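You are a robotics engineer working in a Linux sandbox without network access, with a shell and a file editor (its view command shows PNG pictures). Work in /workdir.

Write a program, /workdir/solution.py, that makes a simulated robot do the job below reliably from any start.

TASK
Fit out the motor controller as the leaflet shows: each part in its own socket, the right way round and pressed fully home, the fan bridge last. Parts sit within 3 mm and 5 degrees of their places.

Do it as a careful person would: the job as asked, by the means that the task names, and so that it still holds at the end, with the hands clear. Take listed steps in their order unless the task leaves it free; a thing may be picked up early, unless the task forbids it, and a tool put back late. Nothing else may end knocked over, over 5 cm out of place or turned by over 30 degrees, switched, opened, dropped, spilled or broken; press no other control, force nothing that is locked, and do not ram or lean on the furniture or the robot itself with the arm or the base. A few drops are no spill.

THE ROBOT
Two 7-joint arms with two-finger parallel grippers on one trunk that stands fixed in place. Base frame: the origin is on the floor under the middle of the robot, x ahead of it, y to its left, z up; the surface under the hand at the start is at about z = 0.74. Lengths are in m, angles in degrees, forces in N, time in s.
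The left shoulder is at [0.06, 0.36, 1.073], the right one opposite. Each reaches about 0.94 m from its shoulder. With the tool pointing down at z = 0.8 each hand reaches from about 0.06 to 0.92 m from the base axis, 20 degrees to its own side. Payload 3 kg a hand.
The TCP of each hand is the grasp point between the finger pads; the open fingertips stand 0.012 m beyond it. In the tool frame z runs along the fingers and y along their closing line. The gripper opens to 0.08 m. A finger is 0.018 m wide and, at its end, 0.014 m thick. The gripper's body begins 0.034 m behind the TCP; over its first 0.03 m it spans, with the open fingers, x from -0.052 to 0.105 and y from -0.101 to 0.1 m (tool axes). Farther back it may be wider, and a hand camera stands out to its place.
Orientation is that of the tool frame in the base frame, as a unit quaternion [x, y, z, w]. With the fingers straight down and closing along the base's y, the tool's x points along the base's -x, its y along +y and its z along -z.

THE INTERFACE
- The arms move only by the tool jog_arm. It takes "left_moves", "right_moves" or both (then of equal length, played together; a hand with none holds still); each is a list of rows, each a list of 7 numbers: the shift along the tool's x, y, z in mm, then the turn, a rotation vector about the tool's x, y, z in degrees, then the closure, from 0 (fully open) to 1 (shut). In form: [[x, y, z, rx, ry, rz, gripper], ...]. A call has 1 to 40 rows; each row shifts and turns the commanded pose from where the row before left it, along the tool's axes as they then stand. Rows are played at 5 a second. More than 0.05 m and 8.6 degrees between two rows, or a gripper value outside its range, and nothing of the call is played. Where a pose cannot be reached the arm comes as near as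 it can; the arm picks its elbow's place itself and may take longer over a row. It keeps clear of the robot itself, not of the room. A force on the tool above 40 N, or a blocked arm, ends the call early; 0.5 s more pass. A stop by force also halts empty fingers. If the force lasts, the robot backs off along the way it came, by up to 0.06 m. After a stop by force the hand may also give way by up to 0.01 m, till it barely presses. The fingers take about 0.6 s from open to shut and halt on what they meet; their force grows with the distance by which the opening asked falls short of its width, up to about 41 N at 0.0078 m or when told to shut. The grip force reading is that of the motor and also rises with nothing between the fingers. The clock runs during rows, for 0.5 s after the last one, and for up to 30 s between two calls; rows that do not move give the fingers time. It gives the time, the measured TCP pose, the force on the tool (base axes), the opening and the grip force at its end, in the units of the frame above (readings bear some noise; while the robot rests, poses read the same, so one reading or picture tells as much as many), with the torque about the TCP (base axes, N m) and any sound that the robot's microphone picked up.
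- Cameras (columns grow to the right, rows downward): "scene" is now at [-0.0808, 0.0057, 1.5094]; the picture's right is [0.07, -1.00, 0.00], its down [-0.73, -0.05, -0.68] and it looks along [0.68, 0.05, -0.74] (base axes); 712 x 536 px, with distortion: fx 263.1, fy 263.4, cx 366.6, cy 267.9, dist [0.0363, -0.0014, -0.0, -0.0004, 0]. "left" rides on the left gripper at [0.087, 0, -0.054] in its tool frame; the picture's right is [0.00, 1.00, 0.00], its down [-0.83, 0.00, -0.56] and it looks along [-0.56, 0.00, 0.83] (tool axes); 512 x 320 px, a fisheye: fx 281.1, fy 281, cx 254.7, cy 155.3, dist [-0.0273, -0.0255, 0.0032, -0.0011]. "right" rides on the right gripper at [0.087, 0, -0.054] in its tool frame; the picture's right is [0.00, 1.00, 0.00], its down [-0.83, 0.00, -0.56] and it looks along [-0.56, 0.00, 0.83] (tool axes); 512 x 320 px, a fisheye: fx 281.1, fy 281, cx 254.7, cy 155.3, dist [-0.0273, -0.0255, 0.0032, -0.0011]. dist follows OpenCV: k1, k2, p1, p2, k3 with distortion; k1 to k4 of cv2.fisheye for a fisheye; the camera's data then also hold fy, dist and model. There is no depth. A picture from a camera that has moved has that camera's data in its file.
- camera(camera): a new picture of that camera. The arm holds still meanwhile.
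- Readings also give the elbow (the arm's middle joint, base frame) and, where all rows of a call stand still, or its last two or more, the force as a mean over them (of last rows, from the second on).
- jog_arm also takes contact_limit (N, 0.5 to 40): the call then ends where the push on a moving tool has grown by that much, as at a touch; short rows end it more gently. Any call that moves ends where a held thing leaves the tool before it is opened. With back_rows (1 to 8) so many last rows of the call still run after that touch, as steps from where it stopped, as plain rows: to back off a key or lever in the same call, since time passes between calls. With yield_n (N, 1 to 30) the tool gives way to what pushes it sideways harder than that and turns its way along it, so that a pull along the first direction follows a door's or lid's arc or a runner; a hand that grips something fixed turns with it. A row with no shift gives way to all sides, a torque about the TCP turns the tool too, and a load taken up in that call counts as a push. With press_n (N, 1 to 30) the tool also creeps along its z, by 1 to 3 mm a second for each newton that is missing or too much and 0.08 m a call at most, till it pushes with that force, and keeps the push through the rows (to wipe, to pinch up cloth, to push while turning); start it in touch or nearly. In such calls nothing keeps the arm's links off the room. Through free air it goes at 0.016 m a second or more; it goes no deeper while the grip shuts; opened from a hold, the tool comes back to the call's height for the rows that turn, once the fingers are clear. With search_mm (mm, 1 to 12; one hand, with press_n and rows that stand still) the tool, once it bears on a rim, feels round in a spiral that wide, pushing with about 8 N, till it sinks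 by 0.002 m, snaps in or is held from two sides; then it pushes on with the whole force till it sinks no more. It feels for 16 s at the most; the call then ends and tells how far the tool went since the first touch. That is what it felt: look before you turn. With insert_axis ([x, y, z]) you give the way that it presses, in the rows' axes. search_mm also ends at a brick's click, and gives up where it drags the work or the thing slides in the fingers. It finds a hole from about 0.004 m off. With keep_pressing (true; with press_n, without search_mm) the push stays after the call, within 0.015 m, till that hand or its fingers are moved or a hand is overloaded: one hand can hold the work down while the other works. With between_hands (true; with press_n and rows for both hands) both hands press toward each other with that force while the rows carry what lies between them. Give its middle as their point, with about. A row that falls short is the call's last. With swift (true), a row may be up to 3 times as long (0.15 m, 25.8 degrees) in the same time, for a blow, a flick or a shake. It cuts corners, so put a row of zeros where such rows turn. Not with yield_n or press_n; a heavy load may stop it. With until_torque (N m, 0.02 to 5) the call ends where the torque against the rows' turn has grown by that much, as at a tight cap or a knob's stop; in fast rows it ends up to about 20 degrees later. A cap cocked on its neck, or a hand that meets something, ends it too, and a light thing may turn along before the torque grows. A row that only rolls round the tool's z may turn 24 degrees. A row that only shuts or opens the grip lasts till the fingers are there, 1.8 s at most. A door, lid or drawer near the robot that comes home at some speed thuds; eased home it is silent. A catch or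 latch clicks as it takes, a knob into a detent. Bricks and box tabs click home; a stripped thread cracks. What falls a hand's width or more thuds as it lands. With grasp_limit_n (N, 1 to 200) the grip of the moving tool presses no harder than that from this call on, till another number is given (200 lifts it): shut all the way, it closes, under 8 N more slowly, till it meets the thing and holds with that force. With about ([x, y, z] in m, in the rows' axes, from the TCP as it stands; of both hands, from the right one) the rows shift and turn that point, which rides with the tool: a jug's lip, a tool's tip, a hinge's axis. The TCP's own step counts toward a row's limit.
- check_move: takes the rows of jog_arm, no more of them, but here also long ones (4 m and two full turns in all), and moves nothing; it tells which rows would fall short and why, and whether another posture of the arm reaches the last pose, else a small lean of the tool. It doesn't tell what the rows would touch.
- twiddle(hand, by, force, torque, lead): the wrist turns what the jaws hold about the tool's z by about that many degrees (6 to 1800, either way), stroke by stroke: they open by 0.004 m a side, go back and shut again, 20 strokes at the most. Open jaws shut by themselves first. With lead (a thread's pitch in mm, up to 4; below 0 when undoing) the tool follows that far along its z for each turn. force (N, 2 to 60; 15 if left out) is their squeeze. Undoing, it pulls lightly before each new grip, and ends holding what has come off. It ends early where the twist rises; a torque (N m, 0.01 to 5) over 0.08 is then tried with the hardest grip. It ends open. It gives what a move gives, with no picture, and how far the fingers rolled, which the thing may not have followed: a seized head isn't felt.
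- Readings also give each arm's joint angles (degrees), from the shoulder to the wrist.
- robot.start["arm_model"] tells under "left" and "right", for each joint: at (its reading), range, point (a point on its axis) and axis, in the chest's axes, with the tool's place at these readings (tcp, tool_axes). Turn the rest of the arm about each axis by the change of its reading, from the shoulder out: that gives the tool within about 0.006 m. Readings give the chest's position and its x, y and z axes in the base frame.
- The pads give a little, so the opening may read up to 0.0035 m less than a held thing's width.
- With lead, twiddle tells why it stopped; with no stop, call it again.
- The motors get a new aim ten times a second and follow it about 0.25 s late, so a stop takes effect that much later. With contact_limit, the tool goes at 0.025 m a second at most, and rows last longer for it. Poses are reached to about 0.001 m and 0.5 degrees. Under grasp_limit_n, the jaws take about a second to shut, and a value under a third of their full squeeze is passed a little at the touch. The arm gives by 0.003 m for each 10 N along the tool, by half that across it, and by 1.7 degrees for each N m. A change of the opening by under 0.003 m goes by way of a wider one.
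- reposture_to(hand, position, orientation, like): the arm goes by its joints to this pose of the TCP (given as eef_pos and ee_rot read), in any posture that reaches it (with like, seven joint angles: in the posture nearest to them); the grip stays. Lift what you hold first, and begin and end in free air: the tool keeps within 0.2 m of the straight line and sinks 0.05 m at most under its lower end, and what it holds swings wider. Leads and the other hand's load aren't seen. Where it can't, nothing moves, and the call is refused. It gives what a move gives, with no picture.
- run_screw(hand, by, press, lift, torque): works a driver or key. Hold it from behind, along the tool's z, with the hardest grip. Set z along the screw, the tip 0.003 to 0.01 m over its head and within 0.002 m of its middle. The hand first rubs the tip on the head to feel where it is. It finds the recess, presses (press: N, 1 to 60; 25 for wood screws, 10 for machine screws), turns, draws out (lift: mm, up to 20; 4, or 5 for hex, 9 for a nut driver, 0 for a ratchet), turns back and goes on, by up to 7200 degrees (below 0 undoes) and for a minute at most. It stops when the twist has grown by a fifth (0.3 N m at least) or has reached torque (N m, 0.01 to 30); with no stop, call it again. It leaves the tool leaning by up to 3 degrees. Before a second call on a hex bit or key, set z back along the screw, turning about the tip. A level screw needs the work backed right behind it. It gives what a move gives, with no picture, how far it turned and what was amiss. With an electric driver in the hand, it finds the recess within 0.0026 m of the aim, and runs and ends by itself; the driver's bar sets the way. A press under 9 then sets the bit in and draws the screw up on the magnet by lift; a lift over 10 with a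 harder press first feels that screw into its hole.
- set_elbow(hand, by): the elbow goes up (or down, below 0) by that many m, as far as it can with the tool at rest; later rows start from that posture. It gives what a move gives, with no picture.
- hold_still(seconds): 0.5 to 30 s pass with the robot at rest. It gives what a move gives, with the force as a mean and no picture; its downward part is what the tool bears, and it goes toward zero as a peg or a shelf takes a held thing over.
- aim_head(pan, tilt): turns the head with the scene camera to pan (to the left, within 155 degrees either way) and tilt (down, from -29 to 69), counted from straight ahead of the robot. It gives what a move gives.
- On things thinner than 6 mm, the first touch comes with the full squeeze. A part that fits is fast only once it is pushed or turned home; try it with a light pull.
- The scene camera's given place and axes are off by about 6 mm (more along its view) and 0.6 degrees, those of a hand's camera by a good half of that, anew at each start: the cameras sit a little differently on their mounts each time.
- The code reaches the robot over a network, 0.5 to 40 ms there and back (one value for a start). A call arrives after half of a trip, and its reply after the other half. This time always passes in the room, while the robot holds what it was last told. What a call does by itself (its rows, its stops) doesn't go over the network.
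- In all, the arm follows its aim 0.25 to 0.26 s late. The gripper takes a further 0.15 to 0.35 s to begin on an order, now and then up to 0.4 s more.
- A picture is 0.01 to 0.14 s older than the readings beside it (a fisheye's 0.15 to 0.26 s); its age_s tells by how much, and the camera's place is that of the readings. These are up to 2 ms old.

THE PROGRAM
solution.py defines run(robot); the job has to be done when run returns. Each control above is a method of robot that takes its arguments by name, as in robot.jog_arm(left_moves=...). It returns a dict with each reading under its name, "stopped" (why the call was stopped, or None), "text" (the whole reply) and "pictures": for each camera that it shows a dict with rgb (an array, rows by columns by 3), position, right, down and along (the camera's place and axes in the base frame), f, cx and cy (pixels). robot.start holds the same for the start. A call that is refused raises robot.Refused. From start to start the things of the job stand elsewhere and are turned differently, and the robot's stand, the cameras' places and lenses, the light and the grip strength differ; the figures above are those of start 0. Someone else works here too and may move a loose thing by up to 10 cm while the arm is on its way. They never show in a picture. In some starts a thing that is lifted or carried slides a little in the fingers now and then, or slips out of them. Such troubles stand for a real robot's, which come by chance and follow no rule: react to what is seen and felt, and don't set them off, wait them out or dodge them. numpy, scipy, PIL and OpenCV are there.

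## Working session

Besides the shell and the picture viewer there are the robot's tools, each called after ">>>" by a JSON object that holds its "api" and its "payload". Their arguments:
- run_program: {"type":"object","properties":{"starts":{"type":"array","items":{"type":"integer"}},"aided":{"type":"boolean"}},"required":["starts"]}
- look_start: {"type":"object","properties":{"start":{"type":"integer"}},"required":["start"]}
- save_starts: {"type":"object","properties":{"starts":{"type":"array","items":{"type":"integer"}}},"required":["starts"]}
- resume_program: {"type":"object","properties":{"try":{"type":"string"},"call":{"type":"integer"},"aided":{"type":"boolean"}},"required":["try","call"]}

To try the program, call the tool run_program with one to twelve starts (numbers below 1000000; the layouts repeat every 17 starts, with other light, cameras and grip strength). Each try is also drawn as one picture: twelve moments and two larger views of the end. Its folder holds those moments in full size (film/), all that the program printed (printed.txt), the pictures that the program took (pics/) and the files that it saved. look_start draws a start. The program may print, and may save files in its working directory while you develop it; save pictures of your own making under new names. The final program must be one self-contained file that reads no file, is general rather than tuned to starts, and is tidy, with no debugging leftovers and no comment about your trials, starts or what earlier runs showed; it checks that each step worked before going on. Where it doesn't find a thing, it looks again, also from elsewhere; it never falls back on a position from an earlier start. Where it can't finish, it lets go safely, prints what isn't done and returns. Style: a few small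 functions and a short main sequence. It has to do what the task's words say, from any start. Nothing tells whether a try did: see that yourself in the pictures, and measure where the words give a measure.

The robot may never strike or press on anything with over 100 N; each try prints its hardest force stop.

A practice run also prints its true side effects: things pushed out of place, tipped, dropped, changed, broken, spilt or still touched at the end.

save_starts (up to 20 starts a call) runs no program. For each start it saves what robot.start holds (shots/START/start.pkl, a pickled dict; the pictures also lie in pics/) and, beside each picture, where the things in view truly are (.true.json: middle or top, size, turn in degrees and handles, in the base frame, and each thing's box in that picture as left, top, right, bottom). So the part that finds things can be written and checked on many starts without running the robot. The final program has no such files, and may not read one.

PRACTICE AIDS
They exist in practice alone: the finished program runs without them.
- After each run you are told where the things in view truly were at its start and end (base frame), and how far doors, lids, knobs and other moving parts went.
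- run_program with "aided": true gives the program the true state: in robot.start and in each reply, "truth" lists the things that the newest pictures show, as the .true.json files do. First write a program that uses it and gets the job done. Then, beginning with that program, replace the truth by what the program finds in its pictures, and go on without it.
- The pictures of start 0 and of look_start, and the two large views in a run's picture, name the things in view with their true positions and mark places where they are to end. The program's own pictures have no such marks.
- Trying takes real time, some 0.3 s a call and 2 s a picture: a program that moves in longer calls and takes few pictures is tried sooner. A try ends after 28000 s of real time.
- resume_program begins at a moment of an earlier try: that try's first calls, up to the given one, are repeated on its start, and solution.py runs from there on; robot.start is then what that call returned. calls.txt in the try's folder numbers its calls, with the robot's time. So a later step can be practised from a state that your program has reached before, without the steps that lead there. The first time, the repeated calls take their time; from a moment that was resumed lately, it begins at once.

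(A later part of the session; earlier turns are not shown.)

```bash
cd /workdir && sed -n '332,348p' runs/029_start91/log.txt | sed -e 's/ q \[.*\] e-\?[0-9]*//; s/stops so far.*//' | cut -c1-230; grep -h "passed its limit" runs/0*/log.txt | sed -e 's/ q \[.*\] e-\?[0-9]*//; s/the force on the tool passed its limit//; s/(the readings.*//' | cut -c1-200; ls runs/*/log.txt | wc -l; cat dev/miss.py
```

```text
 821  407    jog l 20  [487.5  42.3 811.7][179.9   0.3 180. ] w27.0 F [0.3, -0.3, 0.4] 
 825  410     jog l 10 {'contact_limit': 4} [489.7  38.9 774.4][-179.8    0.   179.9] w27.0 F [0.5, -0.7, -0.1] 
 826  411     jog l 2 {'contact_limit': 4} [488.7  40.6 773.9][-179.8   -0.   180. ] w27.0 F [0.5, 0.3, 0.0] 
 828  412     jog l 6 {'contact_limit': 4} [488.5  40.  763.2][-179.8    0.   179.9] w27.0 F [-0.4, 0.8, 1.1] 
 831  414     jog l 5 {'contact_limit': 3} [488.4  39.9 762.4][-179.8   -0.   180. ] w27.0 F [-0.1, -0.4, -0.4] stopped in row 4 (left hand): the force on the tool changed by as much as was asked; the commanded pose now li
 840  418     jog l 12  [487.8  39.8 762.5][-179.4   -0.   180. ] w18.9 F [-0.1, 0.9, 0.3] 
 840  418    < close_on Grip(z[-0. -1. -0.] y[ 0.  0. -1.] at[-0.3  9.9  9.5] w19.3 m-2.6)
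 840  418   < pick None
 840  418   > set_down (left)
 849  423    jog l 17  [490.5  63.2 771.9][  90.3    0.3 -180. ] w18.9 F [0.0, 0.7, 0.6] 
 853  425    jog l 16 {'contact_limit': 3} [493.3  61.  762.7][  90.3    0.3 -180. ] w18.9 F [0.0, 1.4, 0.5] stopped in row 7 (left hand): the force on the tool passed its limit at 40 N (the readings are from after the  
 855  426    jog l 3  [493.3  61.  762.8][  90.3    0.3 -180. ] w27.0 F [-0.4, 0.0, -0.5]  
 856  427    jog l 1  [493.4  61.  804.8][  90.4    0.3 -180. ] w27.0 F [0.5, -0.4, -0.7]  
 856  427   < set_down None
 856  427  < attempt False
 860  431  jog l 20  [495.1  89.4 913.1][-180.   -27.9  179.9] w80.1 F [-1.1, -0.4, -0.6]  
 862  431  view 51 left
9982    jog l 7 {'contact_limit': 4} [522.6 102.2 805.1][ 89.7   2.8 179.3] w11.7 F [0.8, 0.1, 2.5] t 4563.5 stopped in row 2 (left hand):  at 43 N 
4796    jog l 10 {'press_n': 18, 'search_mm': 1.5, 'insert_axis': [-0.015580109525803928, 0.03246954495219936, 0.9993512840026576]} [427.6  23.8 785.8][  90.1   -0.  -176.9] w17.8 F [0.6, 0.1, 2.4] t 
4992    jog l 10 {'press_n': 18, 'search_mm': 1.5, 'insert_axis': [0.010274823674747509, 0.018413152204852564, 0.9997776671962291]} [429.3  23.3 786.3][  89.4    0.8 -178.7] w18.0 F [-0.4, 1.2, 2.1] t
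5300    jog l 10 {'press_n': 18, 'search_mm': 1.5, 'insert_axis': [0.01848186065115704, 0.01956681577386416, 0.9996377146483342]} [427.4  23.2 786.2][  90.3    1.  -178.6] w18.0 F [-0.1, -1.0, -0.1] t
5334    jog l 10 {'press_n': 18, 'search_mm': 1.5, 'insert_axis': [0.027937719507550567, 0.02217007083366311, 0.9993637835082626]} [428.1  25.8 786.1][  90.2    1.  -177.4] w18.0 F [-0.1, -0.1, 1.5] t
5452    jog l 10 {'press_n': 18, 'search_mm': 1.5, 'insert_axis': [0.009057177494798327, 0.01799136519346757, 0.9997971185767157]} [429.6  26.8 786.2][  90.     0.5 -179. ] w17.6 F [-0.5, 0.4, 2.2] t 
5482    jog l 10 {'press_n': 18, 'search_mm': 1.5, 'insert_axis': [0.020896901579823855, 0.023563355142209207, 0.999503920852142]} [430.1  24.3 786.2][  90.3    0.9 -178.6] w17.6 F [-0.3, 0.6, 2.5] t 
5519    jog l 10 {'press_n': 18, 'search_mm': 1.5, 'insert_axis': [0.018881838798824352, 0.02694047056115283, 0.9994586971003449]} [428.9  26.5 786.1][  90.7    1.  -178.6] w17.6 F [-0.9, 0.2, 0.2] t 
5587    jog l 10 {'press_n': 18, 'search_mm': 1.5, 'insert_axis': [0.029797010184474386, 0.0006933011790451218, 0.9995557300708852]} [426.9  21.9 786.6][ 89.8   1.6 179.8] w17.8 F [0.6, 0.5, -0.4] t 2
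5608    jog l 10 {'press_n': 18, 'search_mm': 1.5, 'insert_axis': [0.024970879887938602, -0.0017230831232178784, 0.9996866939907579]} [428.8  21.4 786.7][ 90.2   1.3 179.8] w17.8 F [0.2, -0.4, 1.3] t 
5759    jog l 10 {'press_n': 18, 'search_mm': 1.5, 'insert_axis': [0.01994654535237696, 0.01637019281106281, 0.9996670206202839]} [427.7  24.2 786.4][  90.     1.1 -178.7] w17.7 F [-1.1, -0.1, 2.4] t 
6192    jog l 10 {'press_n': 18, 'search_mm': 1.5, 'insert_axis': [0.016063531221645132, 0.04525875363602662, 0.9988461383936997]} [427.6  25.  786.1][  89.9    0.8 -177.6] w17.8 F [-0.4, 0.6, 1.1] t 
12699    jog l 10 {'press_n': 18, 'search_mm': 1.5, 'insert_axis': [-0.006391752979046111, 0.00028932667121246545, 0.9999795306824696]} [524.2  46.8 787.5][ 89.5  -0.2 179.8] w11.7 F [0.5, 0.7, 2.2] t
12804    jog l 10 {'press_n': 18, 'search_mm': 1.5, 'insert_axis': [-0.00606316505376857, 0.0048585871143068116, 0.9999698156248434]} [524.7  48.9 787.6][  89.4   -0.4 -179.8] w11.7 F [-0.4, -0.1, 1.8
13193    jog l 10 {'press_n': 18, 'search_mm': 1.5, 'insert_axis': [-0.011052063003334322, 0.00030921643708992373, 0.9999388762762275]} [526.2  47.1 787.4][  89.2   -0.5 -179.8] w12.2 F [-0.5, -0.4, 0
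13227    jog l 10 {'press_n': 18, 'search_mm': 1.5, 'insert_axis': [-0.00862966457398393, 0.0015384497451383268, 0.9999615802928238]} [526.5  47.2 787.2][  89.8   -0.4 -179.8] w12.2 F [-0.2, 1.1, 1.7]
13262    jog l 10 {'press_n': 18, 'search_mm': 1.5, 'insert_axis': [-0.009760883635423372, 0.005532231423217175, 0.9999370578022075]} [523.4  45.6 787.5][  90.4   -0.6 -179.7] w12.2 F [-0.1, 0.0, 1.1]
13630    jog l 10 {'press_n': 18, 'search_mm': 1.5, 'insert_axis': [-0.008567343883656936, -0.004453814613368541, 0.9999533809904184]} [523.8  47.5 787.3][  89.7   -0.3 -180. ] w11.9 F [0.3, 0.9, 1.9]
14374    jog l 10 {'press_n': 18, 'search_mm': 1.5, 'insert_axis': [0.004929608336270756, -0.00142637344352814, 0.9999868321235288]} [523.3  13.1 787.4][  89.6    0.1 -179.9] w11.6 F [0.1, 0.9, 1.5] t
14585    jog l 10 {'press_n': 18, 'search_mm': 1.5, 'insert_axis': [-0.005575767413893048, 0.006746970803894755, 0.9999616938676795]} [524.2  10.7 787.2][  90.3   -0.4 -179.8] w11.8 F [0.2, 0.3, 2.2] 
15419    jog l 10 {'press_n': 18, 'search_mm': 1.5, 'insert_axis': [0.0017337966390665724, 0.003907871793298014, 0.9999908612018721]} [524.3  14.5 787.4][  89.4   -0.1 -179.6] w11.5 F [-0.7, -0.3, 1.6
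17511    jog r 10 {'press_n': 18, 'search_mm': 1.5, 'insert_axis': [-0.006907601576306428, 0.0014624413229749529, 0.9999750728422385]} [ 525.4 -120.2  787.2][-88.5  -0.2 179.8] w11.5 F [0.7, 0.8, 0.7]
18281    jog r 10 {'press_n': 18, 'search_mm': 1.5, 'insert_axis': [-0.004033114264212417, 6.837138609890593e-05, 0.9999918646242502]} [ 521.3 -115.3  787.2][-90.4   0.2 180. ] w11.9 F [-0.1, -0.4, 0.
 485  364    jog r 5  [314.7 -20.8 774.4][-30.    0.4 179.9] w27.7 F [-0.7, -1.1, 2.3] stopped in row 5 (right hand):  at 40 N 
 485  364    < pick MISHAP stopped in row 5 (right hand):  at 40 N 
 485  364   < attempt MISHAP stopped in row 5 (right hand):  at 40 N 
 831  587   jog r 18  [ 518.7 -539.1  975.4][-139.8  -19.1 -166.2] w79.8 F [-1.4, 2.1, 0.0] stopped in row 9 (right hand):  at 40 N 
 525  391    jog r 17  [352.3 -51.3 796.4][-138.5    1.4 -179.1] w27.0 F [-0.3, -0.1, 3.1] stopped in row 17 (right hand):  at 40 N 
 525  391    < pick MISHAP stopped in row 17 (right hand):  at 40 N 
 525  391   < attempt MISHAP stopped in row 17 (right hand):  at 40 N 
 553  412    jog r 17  [356.6 -54.8 796.7][-138.9    1.3 -179. ] w27.2 F [-0.7, 0.5, 5.4] stopped in row 17 (right hand):  at 40 N 
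 553  412    < pick MISHAP stopped in row 17 (right hand):  at 40 N 
 553  412   < attempt MISHAP stopped in row 17 (right hand):  at 40 N 
 583  439    jog l 20  [352.1 -59.  797.2][ 41.6  -1.  179. ] w26.4 F [-1.3, 1.5, 4.9] stopped in row 20 (left hand):  at 40 N 
 583  439    < pick MISHAP stopped in row 20 (left hand):  at 40 N 
 583  439   < attempt MISHAP stopped in row 20 (left hand):  at 40 N 
 611  463    jog l 17  [357.5 -52.8 796.2][ 130.5   -0.1 -179.6] w28.3 F [-0.5, 0.3, 2.4] stopped in row 17 (left hand):  at 40 N 
 611  463    < pick MISHAP stopped in row 17 (left hand):  at 40 N 
 611  463   < attempt MISHAP stopped in row 17 (left hand):  at 40 N 
 495  271     jog l 4  [707.2  92.3 762.6][174.2   0.  180. ] w18.2 F [0.3, 0.7, -0.2] stopped in row 1 (left hand):  at 40 N 
1045  681     jog r 12 {'contact_limit': 14} REL[-0.5  1.8 10.9  0.5 -0.4  0. ] w10.0 F [-2.8, -2.4, 4.6] stopped in row 5 (right hand):  at 44 N 
1252  805     jog r 12 {'contact_limit': 14} REL[-1.2  1.4 11.2 -0.1 -0.  -0.4] w10.3 F [-1.2, -0.6, 6.4] stopped in row 4 (right hand):  at 41 N 
1359  867     jog r 12 {'contact_limit': 14} REL[ 1.   1.7 10.9  0.1 -0.   0.1] w9.7 F [-3.4, -2.1, 5.6] stopped in row 5 (right hand):  at 43 N 
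1616  997     jog l 12 {'contact_limit': 14} REL[ 0.2  0.5 11.   0.  -0.9 -0.4] w10.4 F [-3.3, 1.6, 5.1] stopped in row 6 (left hand):  at 43 N 
 542  275    jog l 20 {'contact_limit': 20} REL[ 0.5 -1.1  4.6 -0.2  0.   0.4] w10.6 F [0.0, 0.2, 0.4] stopped in row 13 (left hand):  at 40 N 
 385  186    jog l 14 {'contact_limit': 26} REL[ 1.1  5.9 -1.7  0.1  0.  -0.3] w10.6 F [0.9, -0.4, 0.0] stopped in row 7 (left hand):  at 42 N 
 616  289     jog l 14 {'contact_limit': 24} REL[-0.6 -2.1  0.1 -0.9  1.3  0.2] w10.3 F [-5.3, 2.2, 5.8] stopped in row 8 (left hand):  at 43 N 
 625  295     jog l 14 {'contact_limit': 24} REL[-0.5 -2.1 -0.1 -1.1  1.6  0.2] w10.3 F [-4.8, 2.1, 4.8] stopped in row 8 (left hand):  at 42 N 
 758  389    jog r 14 {'contact_limit': 26} REL[ 2.2  2.1 -4.2  0.4  0.1  0. ] w46.6 F [0.4, 0.2, 2.6] stopped in row 9 (right hand):  at 40 N 
 775  399    jog r 14 {'contact_limit': 26} REL[ 0.3  3.8 -4.7  1.  -0.3 -0.2] w46.6 F [1.0, 1.4, 2.6] stopped in row 8 (right hand):  at 43 N 
 812  420    jog r 14 {'contact_limit': 26} REL[-0.6  6.3 -5.   1.2 -0.8 -0.4] w46.6 F [-1.0, 0.6, 6.8] stopped in row 7 (right hand):  at 42 N 
 868  443     jog r 14 {'contact_limit': 26} REL[-0.9  2.3 -4.5  0.3 -0.5 -0.3] w46.2 F [-0.7, -0.1, 3.1] stopped in row 10 (right hand):  at 40 N 
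1798  677     jog l 1  [471.  297.2 762.5][-45.3  -0.  179.6] w20.0 F [0.3, 0.0, 0.6] stopped in row 1 (left hand):  at 40 N 
1798  677     < close_on MISHAP stopped in row 1 (left hand):  at 40 N 
1798  677    < pick MISHAP stopped in row 1 (left hand):  at 40 N 
1798  677   < attempt MISHAP stopped in row 1 (left hand):  at 40 N 
1512  768       jog l 14 {'contact_limit': 24} REL[ 0.4  1.7 -1.6  0.2  0.   0.3] w14.8 F [-1.2, 0.1, 0.7] stopped in row 12 (left hand):  at 40 N 
 853  425    jog l 16 {'contact_limit': 3} [493.3  61.  762.7][  90.3    0.3 -180. ] w18.9 F [0.0, 1.4, 0.5] stopped in row 7 (left hand):  at 40 N 
72
import sys,re,glob
for f in sorted(sum((glob.glob(f'/workdir/runs/{r}_start*/log.txt') for r in sys.argv[1:]),[])):
    s=f.split('/')[-2]; seq=[]
    for l in open(f):
        if '=== FIT' in l: part=l.split('FIT')[1].strip()
        if '> insert' in l: seq=[]; sl=''
        if '< slippage' in l and not sl: m=re.search(r'slippage (\S+).*err (\[[^]]*\]) dyaw (\S+) tilt (\S+)',l); sl=m and ' '.join(m.groups()) or ''
        m=re.search(r"jog (\w) \d+ \{'contact_limit': (14|18)\} REL\[([^\]]*)\]",l)
        if m: seq.append(m.group(1)+'('+' '.join(m.group(3).split()[:3])+')')
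        if '< insert' in l and len(seq)>1: print(s,part,re.sub(' +',' ',sl),'|',*seq)
```

```bash
cd /workdir && cat src/a_geometry.py src/c_view.py
```

```text
"""Fits out the motor controller.

The hand cameras find the board and each part by matching block models to the pictures. A part is picked up,
turned upright between the hands if need be, pressed into its socket till it snaps, and looked at once more.
"""
import collections
import contextlib
import copy
import functools
import itertools

import cv2
import numpy as np
from numpy.linalg import inv, norm
from scipy.ndimage import maximum_filter
from scipy.optimize import least_squares
from scipy.spatial.transform import Rotation

cv2.setNumThreads(1)


# ---------------------------------------------------------------- geometry (mm, degrees, 4 x 4 poses)

def frame(shift=(0, 0, 0), turn=(0, 0, 0)):
    pose = np.eye(4)
    pose[:3, :3] = cv2.Rodrigues(np.radians(turn, dtype=float))[0]
    pose[:3, 3] = shift
    return pose


def shift(x=0, y=0, z=0):
    return frame((x, y, z))


def turn(x=0, y=0, z=0):
    return frame(turn=(x, y, z))


def from_axes(position, axes):
    return frame(1000 * np.array(position), Rotation.from_matrix(np.transpose(axes)).as_rotvec(degrees=True))


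def apply(pose, points):
    return np.asarray(points) @ pose[:3, :3].T + pose[:3, 3]


def twist(pose):
    return np.r_[pose[:3, 3], Rotation.from_matrix(pose[:3, :3]).as_rotvec(degrees=True)]


def gap(a, b):
    """Distance and angle between two poses."""
    step = twist(inv(a) @ b)
    return norm(step[:3]), norm(step[3:])


def wrapped(angle, middle):
    return middle + (angle - middle + 180) % 360 - 180


def at(pose, position):
    """The same orientation at another position."""
    moved = pose.copy()
    moved[:3, 3] = position
    return moved


def cheapest(options):
    """What follows the cost in each option, the cheapest first."""
    return [rest[0] if len(rest) == 1 else rest for _, *rest in sorted(options, key=lambda option: option[0])]


class Shape:
    """A set of six-sided convex blocks, each of one material."""
    FACES = np.array([(0, 1, 3, 2), (4, 6, 7, 5), (0, 4, 5, 1), (2, 3, 7, 6), (0, 2, 6, 4), (1, 5, 7, 3)])

    def __init__(self, corners, paint):
        self.corners, self.paint = corners, paint

    def __add__(self, other):
        return Shape(np.concatenate([self.corners, other.corners]), np.r_[self.paint, other.paint])

    def placed(self, pose):
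        return Shape(apply(pose, self.corners), self.paint)

    def above(self, height):
        """The blocks that reach above this height."""
        tall = self.corners[..., 2].max(1) > height
        return Shape(self.corners[tall], self.paint[tall])

    def planes(self):
        quad = self.corners[:, self.FACES]
        normal = np.cross(quad[:, :, 2] - quad[:, :, 0], quad[:, :, 3] - quad[:, :, 1])
        normal /= norm(normal, axis=-1, keepdims=True)
        return normal, (normal * quad[:, :, 0]).sum(-1)

    @property
    def points(self):
        return self.corners.reshape(-1, 3)


def block(material, size, heights, xs=(0,), ys=(0,), taper=0):
    """Equal upright blocks at all xs and ys; taper widens their back and narrows their front."""
    corners = [[(x + i * (size[0] + j * taper) / 2, y + j * size[1] / 2, z)
                for i in (-1, 1) for j in (-1, 1) for z in heights] for x in xs for y in ys]
    return Shape(np.array(corners, float), np.full(len(corners), PAINT[material]))


def join(shapes):
    return functools.reduce(Shape.__add__, shapes)


def row(count, pitch, middle=0):
    return middle + pitch * (np.arange(count) - (count - 1) / 2)


def clearance(a, b, shifts=np.zeros((1, 3)), enough=20):
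    """For each shift of shape a: how far it keeps from shape b at the least; below 0 where they may meet."""
    (normal_a, offset_a), (normal_b, offset_b) = a.planes(), b.planes()
    room = np.dstack([np.einsum('ifx,jcx->ijfc', normal_a, b.corners).min(-1) - offset_a[:, None],
                      np.einsum('jfx,icx->ijfc', normal_b, a.corners).min(-1) - offset_b])
    rate = np.concatenate(np.broadcast_arrays(-normal_a[:, None], normal_b[None]), 2)
    middle = shifts.mean(0)
    close = (room + rate @ middle).max(-1) < enough + norm(shifts - middle, axis=1).max()
    return (room[close][..., None] + rate[close] @ shifts.T).max(1).min(0, initial=enough)

# ---------------------------------------------------------------- pictures

NOISE = 12      # grey levels by which a painted model may differ from a picture
TRUST = .1      # neighbouring pixels err together, so each counts for less than one reading


@functools.lru_cache(8)
def fisheye_rays(lens, size, fine):
    """Unit rays of a picture, with fine x fine staggered samples to a pixel."""
    fx, fy, cx, cy, *dist = lens
    v, u = np.mgrid[:size[0] * fine, :size[1] * fine]
    x = ((u + (v % fine + .5) / fine) / fine - .5 - cx) / fx
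    y = ((v + (u % fine + .5) / fine) / fine - .5 - cy) / fy
    angle = radius = np.hypot(x, y) + 1e-9
    for _ in range(8):
        angle = radius / np.polyval([*dist[::-1], 1], angle ** 2)
    return np.stack([np.sin(angle) * x / radius, np.sin(angle) * y / radius, np.cos(angle)]).astype(np.float32)


def camera_pose(picture):
    return from_axes(picture['position'], [picture['right'], picture['down'], picture['along']])


class View:
    """A picture of a hand camera, with the means to draw shapes into it."""

    def __init__(self, picture, pose, gain, fingers):
        self.rgb = np.float32(picture['rgb'] * gain)
        self.size = self.rgb.shape[:2]
        self.lens = (picture['f'], picture['fy'], picture['cx'], picture['cy'], *picture['dist'])
        self.pose = pose
        self.whole = (0, 0, self.size[1], self.size[0])
        self.fingers = cv2.dilate(self.draw(fingers, self.whole)[1], np.ones((3, 3)))
        self.fingers[self.rays(self.whole)[2] < .53] = 1

    def past(self, shape):
        """The same view, less what the shape hides."""
        view = copy.copy(self)
        view.fingers = np.maximum(self.fingers, cv2.dilate(self.draw(shape, self.whole)[1], np.ones((9, 9))))
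        return view

    def hue(self):
        rgb = smooth(self.rgb, .7) + 6
        return np.log(rgb[..., ::2] / rgb[..., 1:2])

    def likeness(self):
        """Per material and pixel: how well the colour suits it, from 0 to 1."""
        light = np.log(smooth(self.rgb, .7).mean(-1) + 6)
        maps = np.zeros((len(PAINT), *self.size), np.float16)
        maps[PAINT['pins']:] = .35
        for name, start, end, width, dark, bright in COLOURS:
            line, hue = np.float32(np.subtract(end, start)), self.hue - np.float32(start)
            off = hue - np.clip(hue @ line / (line @ line), 0, 1)[..., None] * line
            off = (off ** 2).sum(-1) / width ** 2 + ((light - np.clip(light, dark, bright)) / .15) ** 2
            maps[PAINT[name]] = np.maximum(maps[PAINT[name]], 1 / (1 + off ** 2))
        return maps

    def suits(self, paint, box):
        """Per pixel: how well its colour suits the material that is painted there."""
        return np.float32(self.likeness[(paint, *np.ogrid[box[1]:box[3], box[0]:box[2]])])

    def paint(self, shape, box):
        """Per pixel: the material seen (or -1) and its nearness."""
        face, near = self.draw(shape, box)
        return np.where(face < 0, -1, shape.paint[face // 6]), near

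    def rays(self, box, fine=1):
        u0, v0, u1, v1 = np.multiply(box, fine)
        return fisheye_rays(self.lens, self.size, fine)[:, v0:v1, u0:u1]

    def pixels(self, points):
        fx, fy, cx, cy, *dist = self.lens
        local = (points - self.pose[:3, 3]) @ self.pose[:3, :3]
        radius = np.hypot(local[..., 0], local[..., 1]) + 1e-9
        angle = np.minimum(np.arctan2(radius, local[..., 2]), 1.5)
        scale = angle * np.polyval([*dist[::-1], 1], angle ** 2) / radius
        return local[..., :2] * scale[..., None] * (fx, fy) + (cx, cy)

    def ground(self, u, v, height):
        """Where the rays of these pixels meet a level plane."""
        ray = np.moveaxis(self.rays(self.whole)[:, v, u], 0, -1) @ self.pose[:3, :3].T
        return self.pose[:3, 3] + ray * (height - self.pose[2, 3]) / np.minimum(ray[..., 2:], -1e-3)

    def box(self, points, margin):
        uv = self.pixels(points)
        corners = np.r_[np.floor(uv.min(0) - margin), np.ceil(uv.max(0) + margin)]
        return tuple(np.clip(corners, 0, self.whole[2:] * 2).astype(int))

    def draw(self, shape, box, fine=1):
        """Per sample: the face seen (6 * block + side, or -1) and its nearness (1 / distance)."""
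        rays = self.rays(box, fine)
        face, near = np.full(rays.shape[1:], -1, np.int16), np.zeros(rays.shape[1:], np.float32)
        normal, offset = shape.placed(inv(self.pose)).planes()
        uv = (self.pixels(shape.corners) + .5 - box[:2]) * fine
        span = np.ptp(uv, axis=1).max(1, keepdims=True)
        margin = 2 + span ** 2 / (500 * fine)
        starts, ends = (np.maximum(e, 0).astype(int) for e in (uv.min(1) - margin, uv.max(1) + margin))
        for k, (start, end) in enumerate(zip(starts, ends)):
            window = np.s_[start[1]:end[1], start[0]:end[0]]
            front = offset[k] < 0
            if near[window].size and front.any():
                meet = np.tensordot(np.float32(normal[k] / offset[k][:, None]), rays[(slice(None), *window)], 1)
                entry = meet[front].min(0)
                hit = (entry > meet[~front].max(0)) & (entry > near[window])
                near[window][hit] = entry[hit]
                face[window][hit] = 6 * k + np.flatnonzero(front)[meet[front][:, hit].argmin(0)]
        return face, near


def cut(image, box):
    return image[box[1]:box[3], box[0]:box[2]]


def smooth(image, sigma):
    return cv2.GaussianBlur(image, (0, 0), sigma).reshape(image.shape) if sigma else image


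def slope(image):
    return np.stack(np.gradient(image, axis=(1, 0)), -1)


def background(image, cover, blur):
    """The picture as it would look behind the covered pixels."""
    outside = np.dstack([image, np.ones_like(cover)]) * (np.float32(cover < .03) + 1e-6)
    spread = smooth(outside, 1.5 + blur) + .01 * cv2.blur(outside, (21 + 10 * int(blur),) * 2)
    return spread[..., :3] / spread[..., 3:]


def repaint(view, shape, box, blur=0):
    """Paints the shape over the background, each kind of face in the colour that suits the picture best.

    Per pixel: what is left over, the slope of the paint, and the shape's nearness (0 off it, -1 if hidden)."""
    image = smooth(cut(view.rgb, box), blur)
    fine = 3 if image.size < 15000 and not blur else 2
    face, near = view.draw(shape, box, fine)
    label = np.where(face < 0, -1, 6 * shape.paint[face // 6] + face % 6)
    share = np.dstack([cv2.resize(np.float32(label == k), image.shape[1::-1], interpolation=cv2.INTER_AREA)
                       for k in [-2, *np.flatnonzero(np.bincount(label[label >= 0]))]])
    share = smooth(share, np.hypot(.7, blur))
    cover = share.sum(-1, keepdims=True)
    near = cv2.dilate(near[::fine, ::fine], np.ones((5 + 2 * int(2 * blur),) * 2))
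    near[cv2.dilate(cut(view.fingers, box), np.ones((1 + 2 * int(blur),) * 2)) > .97 * near] = -1
    back = background(image, cover, blur)
    wanted, basis = image - (1 - cover) * back, share[near > 0]
    mean = (basis.T @ image[near > 0] + 1) / (basis.sum(0)[:, None] + .01)
    colours = np.linalg.solve(basis.T @ basis + .3 * np.eye(len(mean)), basis.T @ wanted[near > 0] + .3 * mean)
    paint = share @ np.float32(colours)
    return (wanted - paint) / NOISE, (slope(paint) - back[..., None] * slope(cover)) / NOISE, near


def misfit(view, shape, box):
    if min(box[2] - box[0], box[3] - box[1]) < 12:
        return 0
    error, _, _ = repaint(view, shape, box)
    return np.log1p((error ** 2).mean(-1))[cut(view.fingers, box) == 0].sum()


def compare(view, shape, pose, blur):
    """The normal equations for a step of the pose, in its own axes, that suits the view better."""
    shape = shape.placed(pose)
    box = view.box(shape.points, 6 + 2 * blur)
    if min(box[2] - box[0], box[3] - box[1]) < 12:
        return np.zeros((6, 7))
    error, edge, near = repaint(view, shape, box, blur)
    used = (near > 0) & (abs(edge).sum((2, 3)) > .02)
    error, edge = error[used], edge[used]
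    points = apply(view.pose, view.rays(box)[:, used].T / near[used][:, None])
    local = apply(inv(pose), points)
    flow = np.stack([view.pixels(points + .1 * axis) - view.pixels(points) for axis in pose[:3, :3].T], -1) / .1
    pull = -edge @ flow
    jacobian = np.concatenate([pull, np.radians(np.cross(local[:, None], pull))], -1).reshape(-1, 6)
    trusted = TRUST * jacobian / np.repeat(1 + (error ** 2).mean(1), 3)[:, None]
    return trusted.T @ np.c_[jacobian, error.ravel()]


def refine(views, shapes, start, spread, axes=np.eye(4), blurs=(2, 2, 1, 1, 1, 0, 0, 0, 0), doubt=0):
    """The pose at which the shapes match the views best, and how firmly the views fix it.

    The spread tells how far it may lie from the start, along and about the given axes,
    and the doubt how far each camera may be from where it is thought to be."""
    pose, doubt = start, np.diag([doubt ** 2] * 3 + [0] * 3)
    axes = np.kron(np.eye(2), axes[:3, :3].T @ pose[:3, :3])
    prior = axes.T @ np.diag(1 / np.square(spread)) @ axes
    for blur in blurs:
        equations = [sum(compare(view, shape, pose, blur) for shape in shapes) for view in views]
        equations = sum(np.linalg.solve(np.eye(6) + each[:, :6] @ doubt, each) for each in equations)
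        firm, pull = equations[:, :6], equations[:, 6]
        step = np.linalg.solve(1.2 * firm + prior, pull + prior @ twist(inv(pose) @ start))
        step /= max(1, norm(step[:3]) / 3, norm(step[3:]) / 6)
        pose = pose @ frame(step[:3], step[3:])
    return pose, firm
```

```bash
cd /workdir && cat src/d_find.py src/e_bench.py src/g_grips.py
```

```text
# ---------------------------------------------------------------- recognising parts

SIDES = [turn(), turn(180), turn(90), turn(-90), turn(0, 90), turn(0, -90)]
LYING = (8, 8, 4, 8, 8, 20)     # how far a part may be from a first guess of its pose
SURE, LIKELY, FAINT = .58, .2, .05      # how well a part matches what is seen from afar


class Part:
    def __init__(self, name, shape, socket, colour, x, y, depth):
        self.name, self.shape, self.socket, self.colour = name, shape, socket.placed(shift(x, y)), PAINT[colour]
        self.seat = shift(x, y, depth)                  # its place on the board when pressed home
        self.rim = socket.points[:, 2].max() - depth    # how far above that place it meets the socket
        self.middle = (shape.points.min(0) + shape.points.max(0)) / 2
        self.top = shape.points.max(0) * (0, 0, 1)
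        self.radius = norm(shape.points - self.middle, axis=1).max()
        self.stands = np.ptp(shape.points[shape.points[:, 2] == 0, 1]) > 5      # upright, on its own
        self.pose = None                                # where it was last seen
        self.tried, self.fitted = [], False             # by which arm, how and where it has been picked up

    def centre(self, pose):
        return apply(pose, self.middle)

    def resting(self, turned, spot):
        """Its pose when it lies like this on the surface at the spot."""
        pose = at(turned, spot - turned[:3, :3] @ self.middle)
        return shift(z=spot[2] - apply(pose, self.shape.points)[:, 2].min()) @ pose

    def levelled(self, pose, spot):
        """The pose put flat on the surface at the spot, if it is all but there."""
        side = max(SIDES, key=lambda side: (pose @ inv(side))[2, 2])
        flat = self.resting(turn(z=twist(pose @ inv(side))[5]) @ side, spot)
        return flat if norm(apply(flat - pose, self.shape.points), axis=1).max() < 3 else pose


class Evidence:
    """What a view shows over and above the things that are known to be there."""

    def __init__(self, view, known):
        self.view = view
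        paint, near = view.paint(known, view.whole)
        self.expected, self.visible = view.suits(paint, view.whole), view.fingers < near + 1e-9
        self.printed = paint == PAINT['print']
        self.near = np.maximum(near, view.fingers)

    def gain(self, paint, box):
        """Per pixel: how much better this paint suits it than what is expected there."""
        return (self.view.suits(paint, box) - cut(self.expected, box)) * cut(self.visible, box)

    def stain(self, colour):
        """Where this colour shows unexpectedly, other than on the leaflet."""
        return self.gain(colour, self.view.whole).clip(0) * ~self.printed

    def slide(self, shape, reach):
        """Shifts the drawn shape to where it explains most; gives that amount and the shift in pixels."""
        outer = self.view.box(shape.points, reach)
        inner = self.view.box(shape.points, 0)
        if min(inner[2] - inner[0], inner[3] - inner[1]) < 4:
            return 0, np.zeros(2)
        paint, _ = self.view.paint(shape, inner)
        total = sum(cv2.matchTemplate(self.gain(k, outer), np.float32(paint == k), cv2.TM_CCORR)
                    for k in np.unique(shape.paint))
        _, amount, _, corner = cv2.minMaxLoc(total)
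        return amount, np.add(corner, outer[:2]) - inner[:2]

    def judge(self, shape, colour):
        """How much the shape explains, less what is left of its colour around it; and its area in view."""
        box = self.view.box(shape.points, 6)
        paint, near = self.view.paint(shape, box)
        seen = near > .985 * cut(self.near, box)
        if not seen.any():
            return np.zeros(2)
        rim = cv2.dilate(np.uint8(paint >= 0), np.ones((9, 9))) > cv2.dilate(np.uint8(paint >= 0), np.ones((3, 3)))
        return np.array([self.gain(paint, box)[seen].sum() - self.gain(colour, box)[rim].clip(0).sum(), seen.sum()])


def match(part, evidence, pose):
    """How well the part at this pose explains the views: in all, and from 0 to 1."""
    amount, area = sum(e.judge(part.shape.placed(pose), part.colour) for e in evidence)
    return amount, amount / max(area, 50)


def best_of(part, evidence, poses):
    """The pose that accounts best for both the colours and the edges in the views."""
    points = np.vstack([apply(pose, part.shape.points) for pose in poses])
    return max(poses, key=lambda pose: match(part, evidence, pose)[0] - sum(
        misfit(e.view, part.shape.placed(pose), e.view.box(points, 6)) for e in evidence))


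def triangulate(views, point, shifts):
    """The step that shifts the point by these pixels in the views, at about the same height."""
    rates = [(v.pixels(point + np.eye(3)) - v.pixels(point)).T for v in views] + [[(0, 0, .3)]]
    return np.linalg.lstsq(np.vstack(rates), np.r_[np.ravel(shifts), 0], rcond=None)[0]


def guesses(part, evidence, spot, side):
    """Rough poses of a part that lies on this side near the spot, at well different yaws, the likeliest first."""
    views, options = [e.view for e in evidence], []
    reach = [int((4 + .6 * part.radius) * v.lens[0] / norm(v.pose[:3, 3] - spot)) for v in views]
    for yaw in range(0, 360, 15):
        pose = part.resting(turn(z=yaw) @ side, spot)
        amounts, shifts = zip(*(e.slide(part.shape.placed(pose), r) for e, r in zip(evidence, reach)))
        options.append((-sum(amounts), frame(triangulate(views, part.centre(pose), shifts)) @ pose))
    poses = cheapest(options)
    while poses:
        yield poses[0]
        poses = [pose for pose in poses if gap(pose, poses[0])[1] > 50]


def recognise(part, evidence, spot, sides=SIDES, tries=3):
    """The best pose of a part that lies near the spot, and how well it matches."""
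    views = [e.view for e in evidence]
    poses = [refine(views, [part.shape], pose, LYING, blurs=(2, 2, 1, 1, 0))[0]
             for side in sides for pose in itertools.islice(guesses(part, evidence, spot, side), tries)]
    best, _ = refine(views, [part.shape], best_of(part, evidence, poses), LYING, blurs=(0, 0, 0))
    return best, match(part, evidence, best)[1]


def sharpness(view, points):
    """How well a view shows these points; 0 where it does not."""
    uv = np.float32(view.pixels(points))
    free = cv2.erode(np.float32(view.fingers == 0), np.ones((15, 15)), borderValue=0)
    return cv2.remap(free, uv, None, cv2.INTER_NEAREST) * (250 / norm(points - view.pose[:3, 3], axis=-1)) ** 6


def mosaic(views, images, points):
    """The images of several views, laid onto a grid of points."""
    weights = [sharpness(view, points) for view in views]
    layers = [cv2.remap(image, np.float32(view.pixels(points)), None, cv2.INTER_LINEAR)
              for view, image in zip(views, images)]
    return np.float32(sum(w * layer for w, layer in zip(weights, layers)) / (sum(weights) + 1e-4))


def peaks(image, size, count=6):
    """The strongest blobs of about this size, leaving out long edges and broad shadows."""
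    image = cv2.GaussianBlur(image, (0, 0), size, borderType=cv2.BORDER_CONSTANT)
    line = np.ones((1, 1 + 2 * int(3.5 * size)))
    blobs = image - np.maximum(*(cv2.morphologyEx(image, cv2.MORPH_OPEN, kernel) for kernel in (line, line.T)))
    rows, columns = np.nonzero((image == cv2.dilate(image, np.ones((9, 9)))) & (blobs > max(.012, .2 * blobs.max())))
    return sorted(zip(rows, columns), key=lambda peak: -blobs[peak])[:count]


# ---------------------------------------------------------------- the bench

class Bench:
    """What is known about the board, the leaflet and the parts."""
    LOW, HIGH = np.array([-560, -250]), np.array([560, 360])    # the mapped area, in the board's axes

    def __init__(self, board):
        self.board = board
        self.leaflet = board @ shift(y=130, z=TABLE)    # taken to stand close behind the board until it is seen
        self.parts = [Part(*entry) for entry in ASSEMBLY]

    def known(self, but=None):
        shapes = [join([BASE, *(p.socket for p in self.parts)]).placed(self.board)]
        shapes += [p.shape.placed(p.pose) for p in self.parts if p is not but and p.pose is not None]
        return join(shapes if self.leaflet is None else shapes + [LEAFLET.placed(self.leaflet)])

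    def home(self, part):
        return self.board @ part.seat

    def holds(self, part, within=1.8):
        """Whether the part was last seen with its pins in its socket, or within this distance of it."""
        if part.pose is None:
            return False
        x, y, z, *turned = twist(inv(self.home(part)) @ part.pose)
        return np.hypot(x, y) < within and -within < z < part.rim + within - 4 and norm(turned) < 10

    def bears(self, pose):
        """Whether this pose lies over the circuit board."""
        return (abs(apply(inv(self.board), pose[:3, 3])[:2]) < (112, 66)).all()

    def grid(self, height, step=2):
        x, y = np.meshgrid(*(np.arange(a, b, step) for a, b in zip(self.LOW, self.HIGH)))
        return apply(self.board, np.dstack([x, y, np.full(x.shape, height)]))

    def ground(self, point):
        """The point of the table, mat or circuit board that lies under this one."""
        x, y, _ = apply(inv(self.board), point)
        height = 0 if self.bears(frame(point)) else MAT if abs(x) < 360 and abs(y + 50) < 150 else TABLE
        return apply(self.board, (x, y, height))

    def sight(self, part, views, least=LIKELY):
        """Poses at which the views may show the part, the likeliest first; less so where it was not to be had."""
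        evidence = [Evidence(view, self.known(but=part)) for view in views]
        grid, found = self.grid(MAT + part.radius / 2.5), []
        stain = mosaic(views, [e.stain(part.colour) for e in evidence], grid)
        for peak in peaks(stain * (grid[..., 0] > self.front), part.radius / 2.5):
            nearest = sorted(evidence, key=lambda e: -sharpness(e.view, grid[peak][None, None])[0, 0])[:2]
            pose, quality = recognise(part, nearest, self.ground(grid[peak]), tries=2)
            if sum(norm(part.centre(pose) - spot) < 30 for *_, spot in part.tried) > 1:
                quality *= .6
            if quality > least:
                found.append((-quality, pose))
            if quality > SURE:
                break
        return cheapest(found)

    @property
    def front(self):
        return apply(self.board, (0, -235, 0))[0]

    def find_leaflet(self, views):
        """Its white lower edge, with the bare table before and beside it."""
        grid = self.grid(TABLE)
        paper = [v.suits(PAINT['white'], v.whole) - v.suits(PAINT['table'], v.whole) for v in views]
        paper = mosaic(views, paper, grid)
        paper[:int((110 - self.LOW[1]) / 2)] = 0
        edge = np.zeros((111, 241), np.float32)
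        edge[47:55, 15:226], edge[55:63, 5:236], edge[55:63, 15:226] = -1, -2, 1
        score, (column, line), yaw = best_overlay(np.pad(paper, ((55, 55), (120, 120))), edge, np.arange(-24, 25, 1.5))
        self.leaflet = at(self.board @ turn(z=yaw), grid[line, column]) if score > .2 * abs(edge).sum() else None

    @property
    def landmarks(self):
        return [p.socket + p.shape.placed(p.seat) if p.fitted else p.socket for p in self.parts]

    def find_sockets(self, view, rough):
        """The board's pose in this view, and how firmly the view fixes it."""
        _, offset = Evidence(view, BASE.placed(rough)).slide(join(self.landmarks).placed(rough), 24)
        start = frame(triangulate([view], rough[:3, 3], [offset])) @ rough
        return refine([view], self.landmarks, start, (10, 10, 10, 3, 3, 3), blurs=(3, 3, 2, 2, 1, 1, 1, 0, 0, 0))

    def shows(self, view, board):
        """Whether the view shows the board at this pose."""
        amount, area = Evidence(view, BASE.placed(board)).judge(join(self.landmarks).placed(board), PAINT['purple'])
        return amount > .12 * max(area, 2000)

    def slide_to(self, pose):
        """Takes the board to have slid to this pose, with all that is on it."""
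        x, y, _, _, _, yaw = twist(inv(self.board) @ pose)
        if np.hypot(x, y) + abs(yaw) > 1.2:
            slide = self.board @ frame((x, y, 0), (0, 0, yaw)) @ inv(self.board)
            for part in self.parts:
                if part.pose is not None and self.bears(part.pose):
                    part.pose = slide @ part.pose
            self.board = slide @ self.board


def best_overlay(image, pattern, yaws, method=cv2.TM_CCORR):
    """The score, the corner and the yaw at which the pattern lies best on the image."""
    middle, results = (np.array(pattern.shape[::-1]) - 1) / 2, []
    for yaw in yaws:
        turned = cv2.warpAffine(pattern, cv2.getRotationMatrix2D(tuple(middle), -yaw, 1), pattern.shape[::-1])
        _, score, _, corner = cv2.minMaxLoc(cv2.matchTemplate(image, turned, method))
        results.append((score, corner, yaw))
    return max(results)


def find_board(view):
    """A rough pose of the green board on its blue mat, or None."""
    facing = frame((0, 0, TABLE_TOP - TABLE), (0, 0, -90))
    x, y = np.meshgrid(np.arange(-700, 700, 4), np.arange(100, 1100, 4))
    grid = apply(facing, np.dstack([x, y, np.zeros(x.shape)]))
    pattern = np.zeros((81, 101), np.float32)
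    pattern[3:65, 5:96], pattern[24:57, 23:78] = 1, -2
    image = mosaic([view], [view.hue[..., 1] - np.median(view.hue[..., 1])], grid)
    score, (column, line), yaw = best_overlay(image, pattern, np.arange(-30, 31, 2), cv2.TM_CCOEFF_NORMED)
    return at(facing @ turn(z=yaw), grid[line + 40, column + 50]) if score > .5 else None


# ---------------------------------------------------------------- ways to hold a part

# A way to hold a part: the tool's pose in the part's axes, the width between the fingers, and how firm it is.
Grip = collections.namedtuple('Grip', 'pose width merit')
# The grips that share an orientation and a width, and differ in the tool's position.
Grips = collections.namedtuple('Grips', 'turned width spots merits')
ATTITUDES = [side @ turn(y=angle) @ turn(z=flip) for side in (turn(), turn(z=90), turn(90))
             for angle in range(0, 360, 15) for flip in (0, 180)]
SLACK = 4       # room between an open finger and the part
# What each square millimetre of a pad is worth: less toward its sides and its tip.
PAD = np.outer(np.clip((9.5 - abs(row(17, 1))) / 3, 0, 1), np.clip(np.arange(20, 0, -1) / 5, 0, 1))


def outline(shape, x, z):
    """How far each block reaches toward either finger, at these points of the tool's x and z."""
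    normal, offset = shape.planes()
    within = ((x[..., None, None] * normal[..., 0] + z[..., None, None] * normal[..., 2] < offset + .25)
              | (abs(normal[..., 1]) > .5)).all(-1)
    return np.array([np.where(within, (sign * shape.corners[..., 1]).max(1), -99) for sign in (1, -1)])


def under_finger(faces):
    """For each place of the tool, the part's outline under a finger and a little around it."""
    return np.lib.stride_tricks.sliding_window_view(faces, (21, 54), (1, 2))[:, ::2]


@functools.lru_cache(None)
def grips_of(shape, attitude):
    """All grips with the tool in one attitude; the more of both pads touches, near the middle, the better."""
    turned = ATTITUDES[attitude]
    frail = np.isin(shape.paint, (PAINT['pins'], PAINT['metal'])) & (shape.corners[:, 0, 2] == 0)
    shape = shape.placed(inv(turned))
    low, high = shape.points.min(0), shape.points.max(0)
    middle, skew = (low + high) / 2, 1 + 2 * int((high[1] - low[1]) / 12)
    xs, zs = middle[0] + row(19, 2), low[2] + np.arange(-10, min(high[2] - low[2], 28))
    blocks = outline(shape, *np.meshgrid(middle[0] + row(57, 1), zs[0] + np.arange(-39.5, len(zs) + 13), indexing='ij'))
    extents, sturdy = under_finger(blocks.max(-1)).max((3, 4)), blocks[..., ~frail].max(-1)
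    touched, opposed = (under_finger(faces)[..., 2:-2, 32:-2] > extents[..., None, None] - .45
                        for faces in (sturdy, maximum_filter(sturdy, (1, skew, skew))))
    touch = (touched & opposed[::-1]) * PAD
    area, width = touch.sum((3, 4)).min(0), extents.sum(0).round(1)
    centre = touch.sum((0, 4)) @ row(17, 1) / np.maximum(touch.sum((0, 3, 4)), 1)
    merits = 12 * np.tanh(np.sqrt(area) / 10) - .25 * abs(xs[:, None] + centre - middle[0]) - .1 * abs(centre)
    spots = apply(turned, np.dstack(np.broadcast_arrays(xs[:, None], (extents[0] - extents[1]) / 2, zs)))
    widths = np.where((area > 3) & (width > 3) & (width < 68) & (merits > 1.5), width, 0)
    return [Grips(turned, w, spots[widths == w], merits[widths == w]) for w in np.unique(widths) if w]


def grips_from_above(shape, pose, most=33):
    return [grips for k, turned in enumerate(ATTITUDES) if lean(pose @ turned) < most for grips in grips_of(shape, k)]


def grabs(shape, pose):
    """Rough grips from above, at any yaw, in which a part may shift; their merit is below 0."""
    east, north, _ = min(pose[:3, :2].T, key=lambda axis: abs(axis[2]))
    for yaw in np.degrees(np.arctan2(north, east)) + np.arange(0, 360, 10):
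        turned = inv(at(pose, 0)) @ pointing(yaw)
        points = apply(inv(turned), shape.points)
        (x, y, _), (_, width, height) = (points.min(0) + points.max(0)) / 2, np.ptp(points, axis=0)
        aside, depth = np.reshape(np.meshgrid(row(5, 3), height - np.arange(.7, .6 * height, 1)), (2, -1))
        tips = np.c_[x + aside, np.full(len(aside), y), points[:, 2].min() + depth]
        for tilt in (0, -15, 15, -30, 30) if width < 68 else ():
            lowest = apply(turn(y=tilt), (-9 * np.sign(tilt), 0, FINGERTIP)) + (4 * np.sign(tilt), 0, 0)
            yield Grips(turned @ turn(y=tilt), width.round(1), apply(turned, tips - lowest),
                        -width / 10 - abs(aside) / 6 - 3 / depth)


def only(grips, chosen):
    return grips._replace(spots=grips.spots[chosen], merits=grips.merits[chosen])


def clear_grips(choice, pose, scene, slack, above):
    """Those grips whose hand stays this much above what lies under it, and well off what stands beside it."""
    found = []
    for grips in choice:
        body, shifts = hand(grips.width, slack).placed(pose @ grips.turned), grips.spots @ pose[:3, :3].T
        room = clearance(body, scene, np.vstack([shifts, shifts + (0, 0, 2)]), 3).reshape(2, -1)
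        found.append(only(grips, (room[0] > above) & (room[1] > 2)))
    return [grips for grips in found if len(grips.spots)]


def single(grips, index=None):
    index = grips.merits.argmax() if index is None else index
    return Grip(at(grips.turned, grips.spots[index]), grips.width, grips.merits[index])


def as_held(grip):
    return Grips(at(grip.pose, 0), grip.width, grip.pose[None, :3, 3], np.array([grip.merit]))


def thinned(grips):
    """The best grip at each depth and at each offset to the side."""
    local = (grips.spots @ grips.turned[:3, :3]).round(2)
    order = np.argsort(-grips.merits)
    return only(grips, np.union1d(*(order[np.unique(local[order, k], return_index=True)[1]] for k in (0, 2))))


def best_pair(giving, taking, least=1):
    """The firmest two grips on a part that leave at least this much room between the hands, or None."""
    bodies = [hand(grips.width, SLACK).placed(grips.turned) for grips in (giving, taking)]
    room = clearance(*bodies, (giving.spots[:, None] - taking.spots).reshape(-1, 3), 4)
    merits = (2 / (1 / giving.merits[:, None] + 1 / taking.merits)).ravel() + .1 * room
    if room.max() > least:
        first, second = divmod(np.where(room > least, merits, -1).argmax(), len(taking.spots))
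        return single(giving, first), single(taking, second)
```

```bash
cd /workdir && cat dev/rel.py; cat dev/ed.py; ls dev; python dev/miss.py 025 029 | cut -c1-260; for r in runs/0*; do n=$(ls $r/v*.pkl 2>/dev/null | wc -l); [ $n -gt 40 ] && echo -n "$(basename $r):$n "; done
```

```text
import sys,re,glob,collections,numpy as np
out=collections.defaultdict(list)
for f in sorted(sum((glob.glob(f'/workdir/runs/{r}_start*/log.txt') for r in sys.argv[1:]),[])):
    part=None;L=open(f).read().split('\n');s=f.split('/')[-2]
    for l in L:
        if '=== FIT' in l: part=l.split('FIT')[1].strip(); n=0
        if '> insert' in l: first=True; n=0; srch=False
        if 'press_n' in l: srch=True
        m=re.search(r'jog (\w) .*REL\[([^\]]*)\].*heard.*snap',l)
        if m and first:
            first=False
            r=np.array(m.group(2).split(),float); out[part].append((s,m.group(1),r,srch))
for p,v in out.items():
    print(p)
    for s,a,r,srch in v: print('   ',s,a,r,'SEARCH' if srch else '')
    print('  mean',np.mean([x[2] for x in v],0).round(2),'sd',np.std([x[2] for x in v],0).round(2))
def sub(f,*pairs):
    s=open('/workdir/src/'+f+'.py').read()
    for a,b in pairs:
        assert s.count(a)==1,(f,a,s.count(a))
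        s=s.replace(a,b)
    open('/workdir/src/'+f+'.py','w').write(s)
def between(f,a,b,new):
    s=open('/workdir/src/'+f+'.py').read();i=s.index(a);j=s.index(b,i+1) if b else len(s)
    open('/workdir/src/'+f+'.py','w').write(s[:i]+new+s[j:])
ba.py
base.py
board_dims.pkl
br.py
c1.py
c2.py
cal_009_start1.pkl
cal_009_start2.pkl
cfg.py
cfg_survey.py
colsamples.pkl
colstats.py
crop.py
drivers.py
e1.py
e10.py
e11.py
e12.py
e2.py
e3.py
e4.py
e5.py
e6.py
e7.py
e8.py
e9.py
ed.py
fitboard.py
fithold.py
fitlib.py
fitparts.py
gt.pkl
ins.py
k2.py
kin.py
lg.sh
lib.py
m1.py
m2.py
m3.py
m5.py
mc.py
mc_2_114.pkl
mc_2_156.pkl
mc_2_163.pkl
mc_2_184.pkl
mc_2_2.pkl
mc_2_219.pkl
mc_2_23.pkl
mc_2_233.pkl
mc_2_240.pkl
mc_2_268.pkl
mc_2_317.pkl
mc_2_373.pkl
mc_2_93.pkl
mc_3_142.pkl
mc_3_219.pkl
mc_3_23.pkl
mc_3_233.pkl
mc_3_268.pkl
mc_3_275.pkl
mc_3_282.pkl
mc_3_296.pkl
mc_3_303.pkl
mc_3_317.pkl
mc_3_338.pkl
mc_3_345.pkl
mc_3_37.pkl
mc_3_372.pkl
mc_3_380.pkl
mc_3_387.pkl
mc_3_44.pkl
mc_3_86.pkl
miss.py
mont.py
moved.py
moved2.py
o1.py
o2.py
part_dims.pkl
poses.pkl
probe.py
qual.py
rel.py
relay_look.py
replay.py
sh.sh
show.py
stain.py
stocktest.py
t1.py
t2.py
t3.py
t4.py
t5.py
v1.py
v2.py
v3.py
v4.py
v5.py
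v6.py
v7.py
v8.py
w1.py
w2.py
x1.py
x2.py
029_start107 processor 0.47 [-0.6 0.4 -0.5] 0 1/0 | l(-0.3 -0.3 4.7) l(0.1 0.1 5.3) l(0.1 0.2 -0.2)
029_start91 green plug 0.84 [-0.1 0.4 1.7] -0 0/0 | l(0.4 0.2 5.7) l(0.4 0.1 5.9) l(-0.3 -0.4 2.7)
029_start91 fan bridge 0.55 [-0.6 -0.6 0.7] 0 0/0 | r(-0. -0.6 5.9) r(-0.1 -0. 7.4) r(-0.2 -0.2 7.2) r(0.2 -0.4 6.1) r(-0.6 -0.7 2.9)
029_start93 processor 0.28 [-0.2 -0.7 -0.4] -1 0/0 | r(-0.1 0.2 3.) r(-0.3 -0.1 4.) r(-1.3 -0.3 3.9) r(0.8 -0.4 1.3)
009_start1:452 009_start2:514 011_start1:63 011_start2:47 011_start3:47 012_start1:145 012_start2:100 014_start0:140 014_start15:141 014_start2:136 014_start3:154 015_start0:48 015_start12:47 015_start13:43 015_start3:111 015_start6:41 015_start9:46 016_start17:247 016_start22:90 016_start25:100 016_start27:93 016_start28:116 016_start32:114 020_start10:41 020_start2:42 020_start28:45 020_start4:41 021_start10:72 021_start11:77 021_start2:86 021_start28:100 021_start4:94 022_start10:50 022_start11:48 022_start2:43 022_start4:43 023_start34:103 023_start35:100 023_start37:90 023_start38:89 023_start41:91 023_start43:88 023_start46:93 023_start48:124 029_start107:93 029_start85:44 029_start91:121 029_start93:112 
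```

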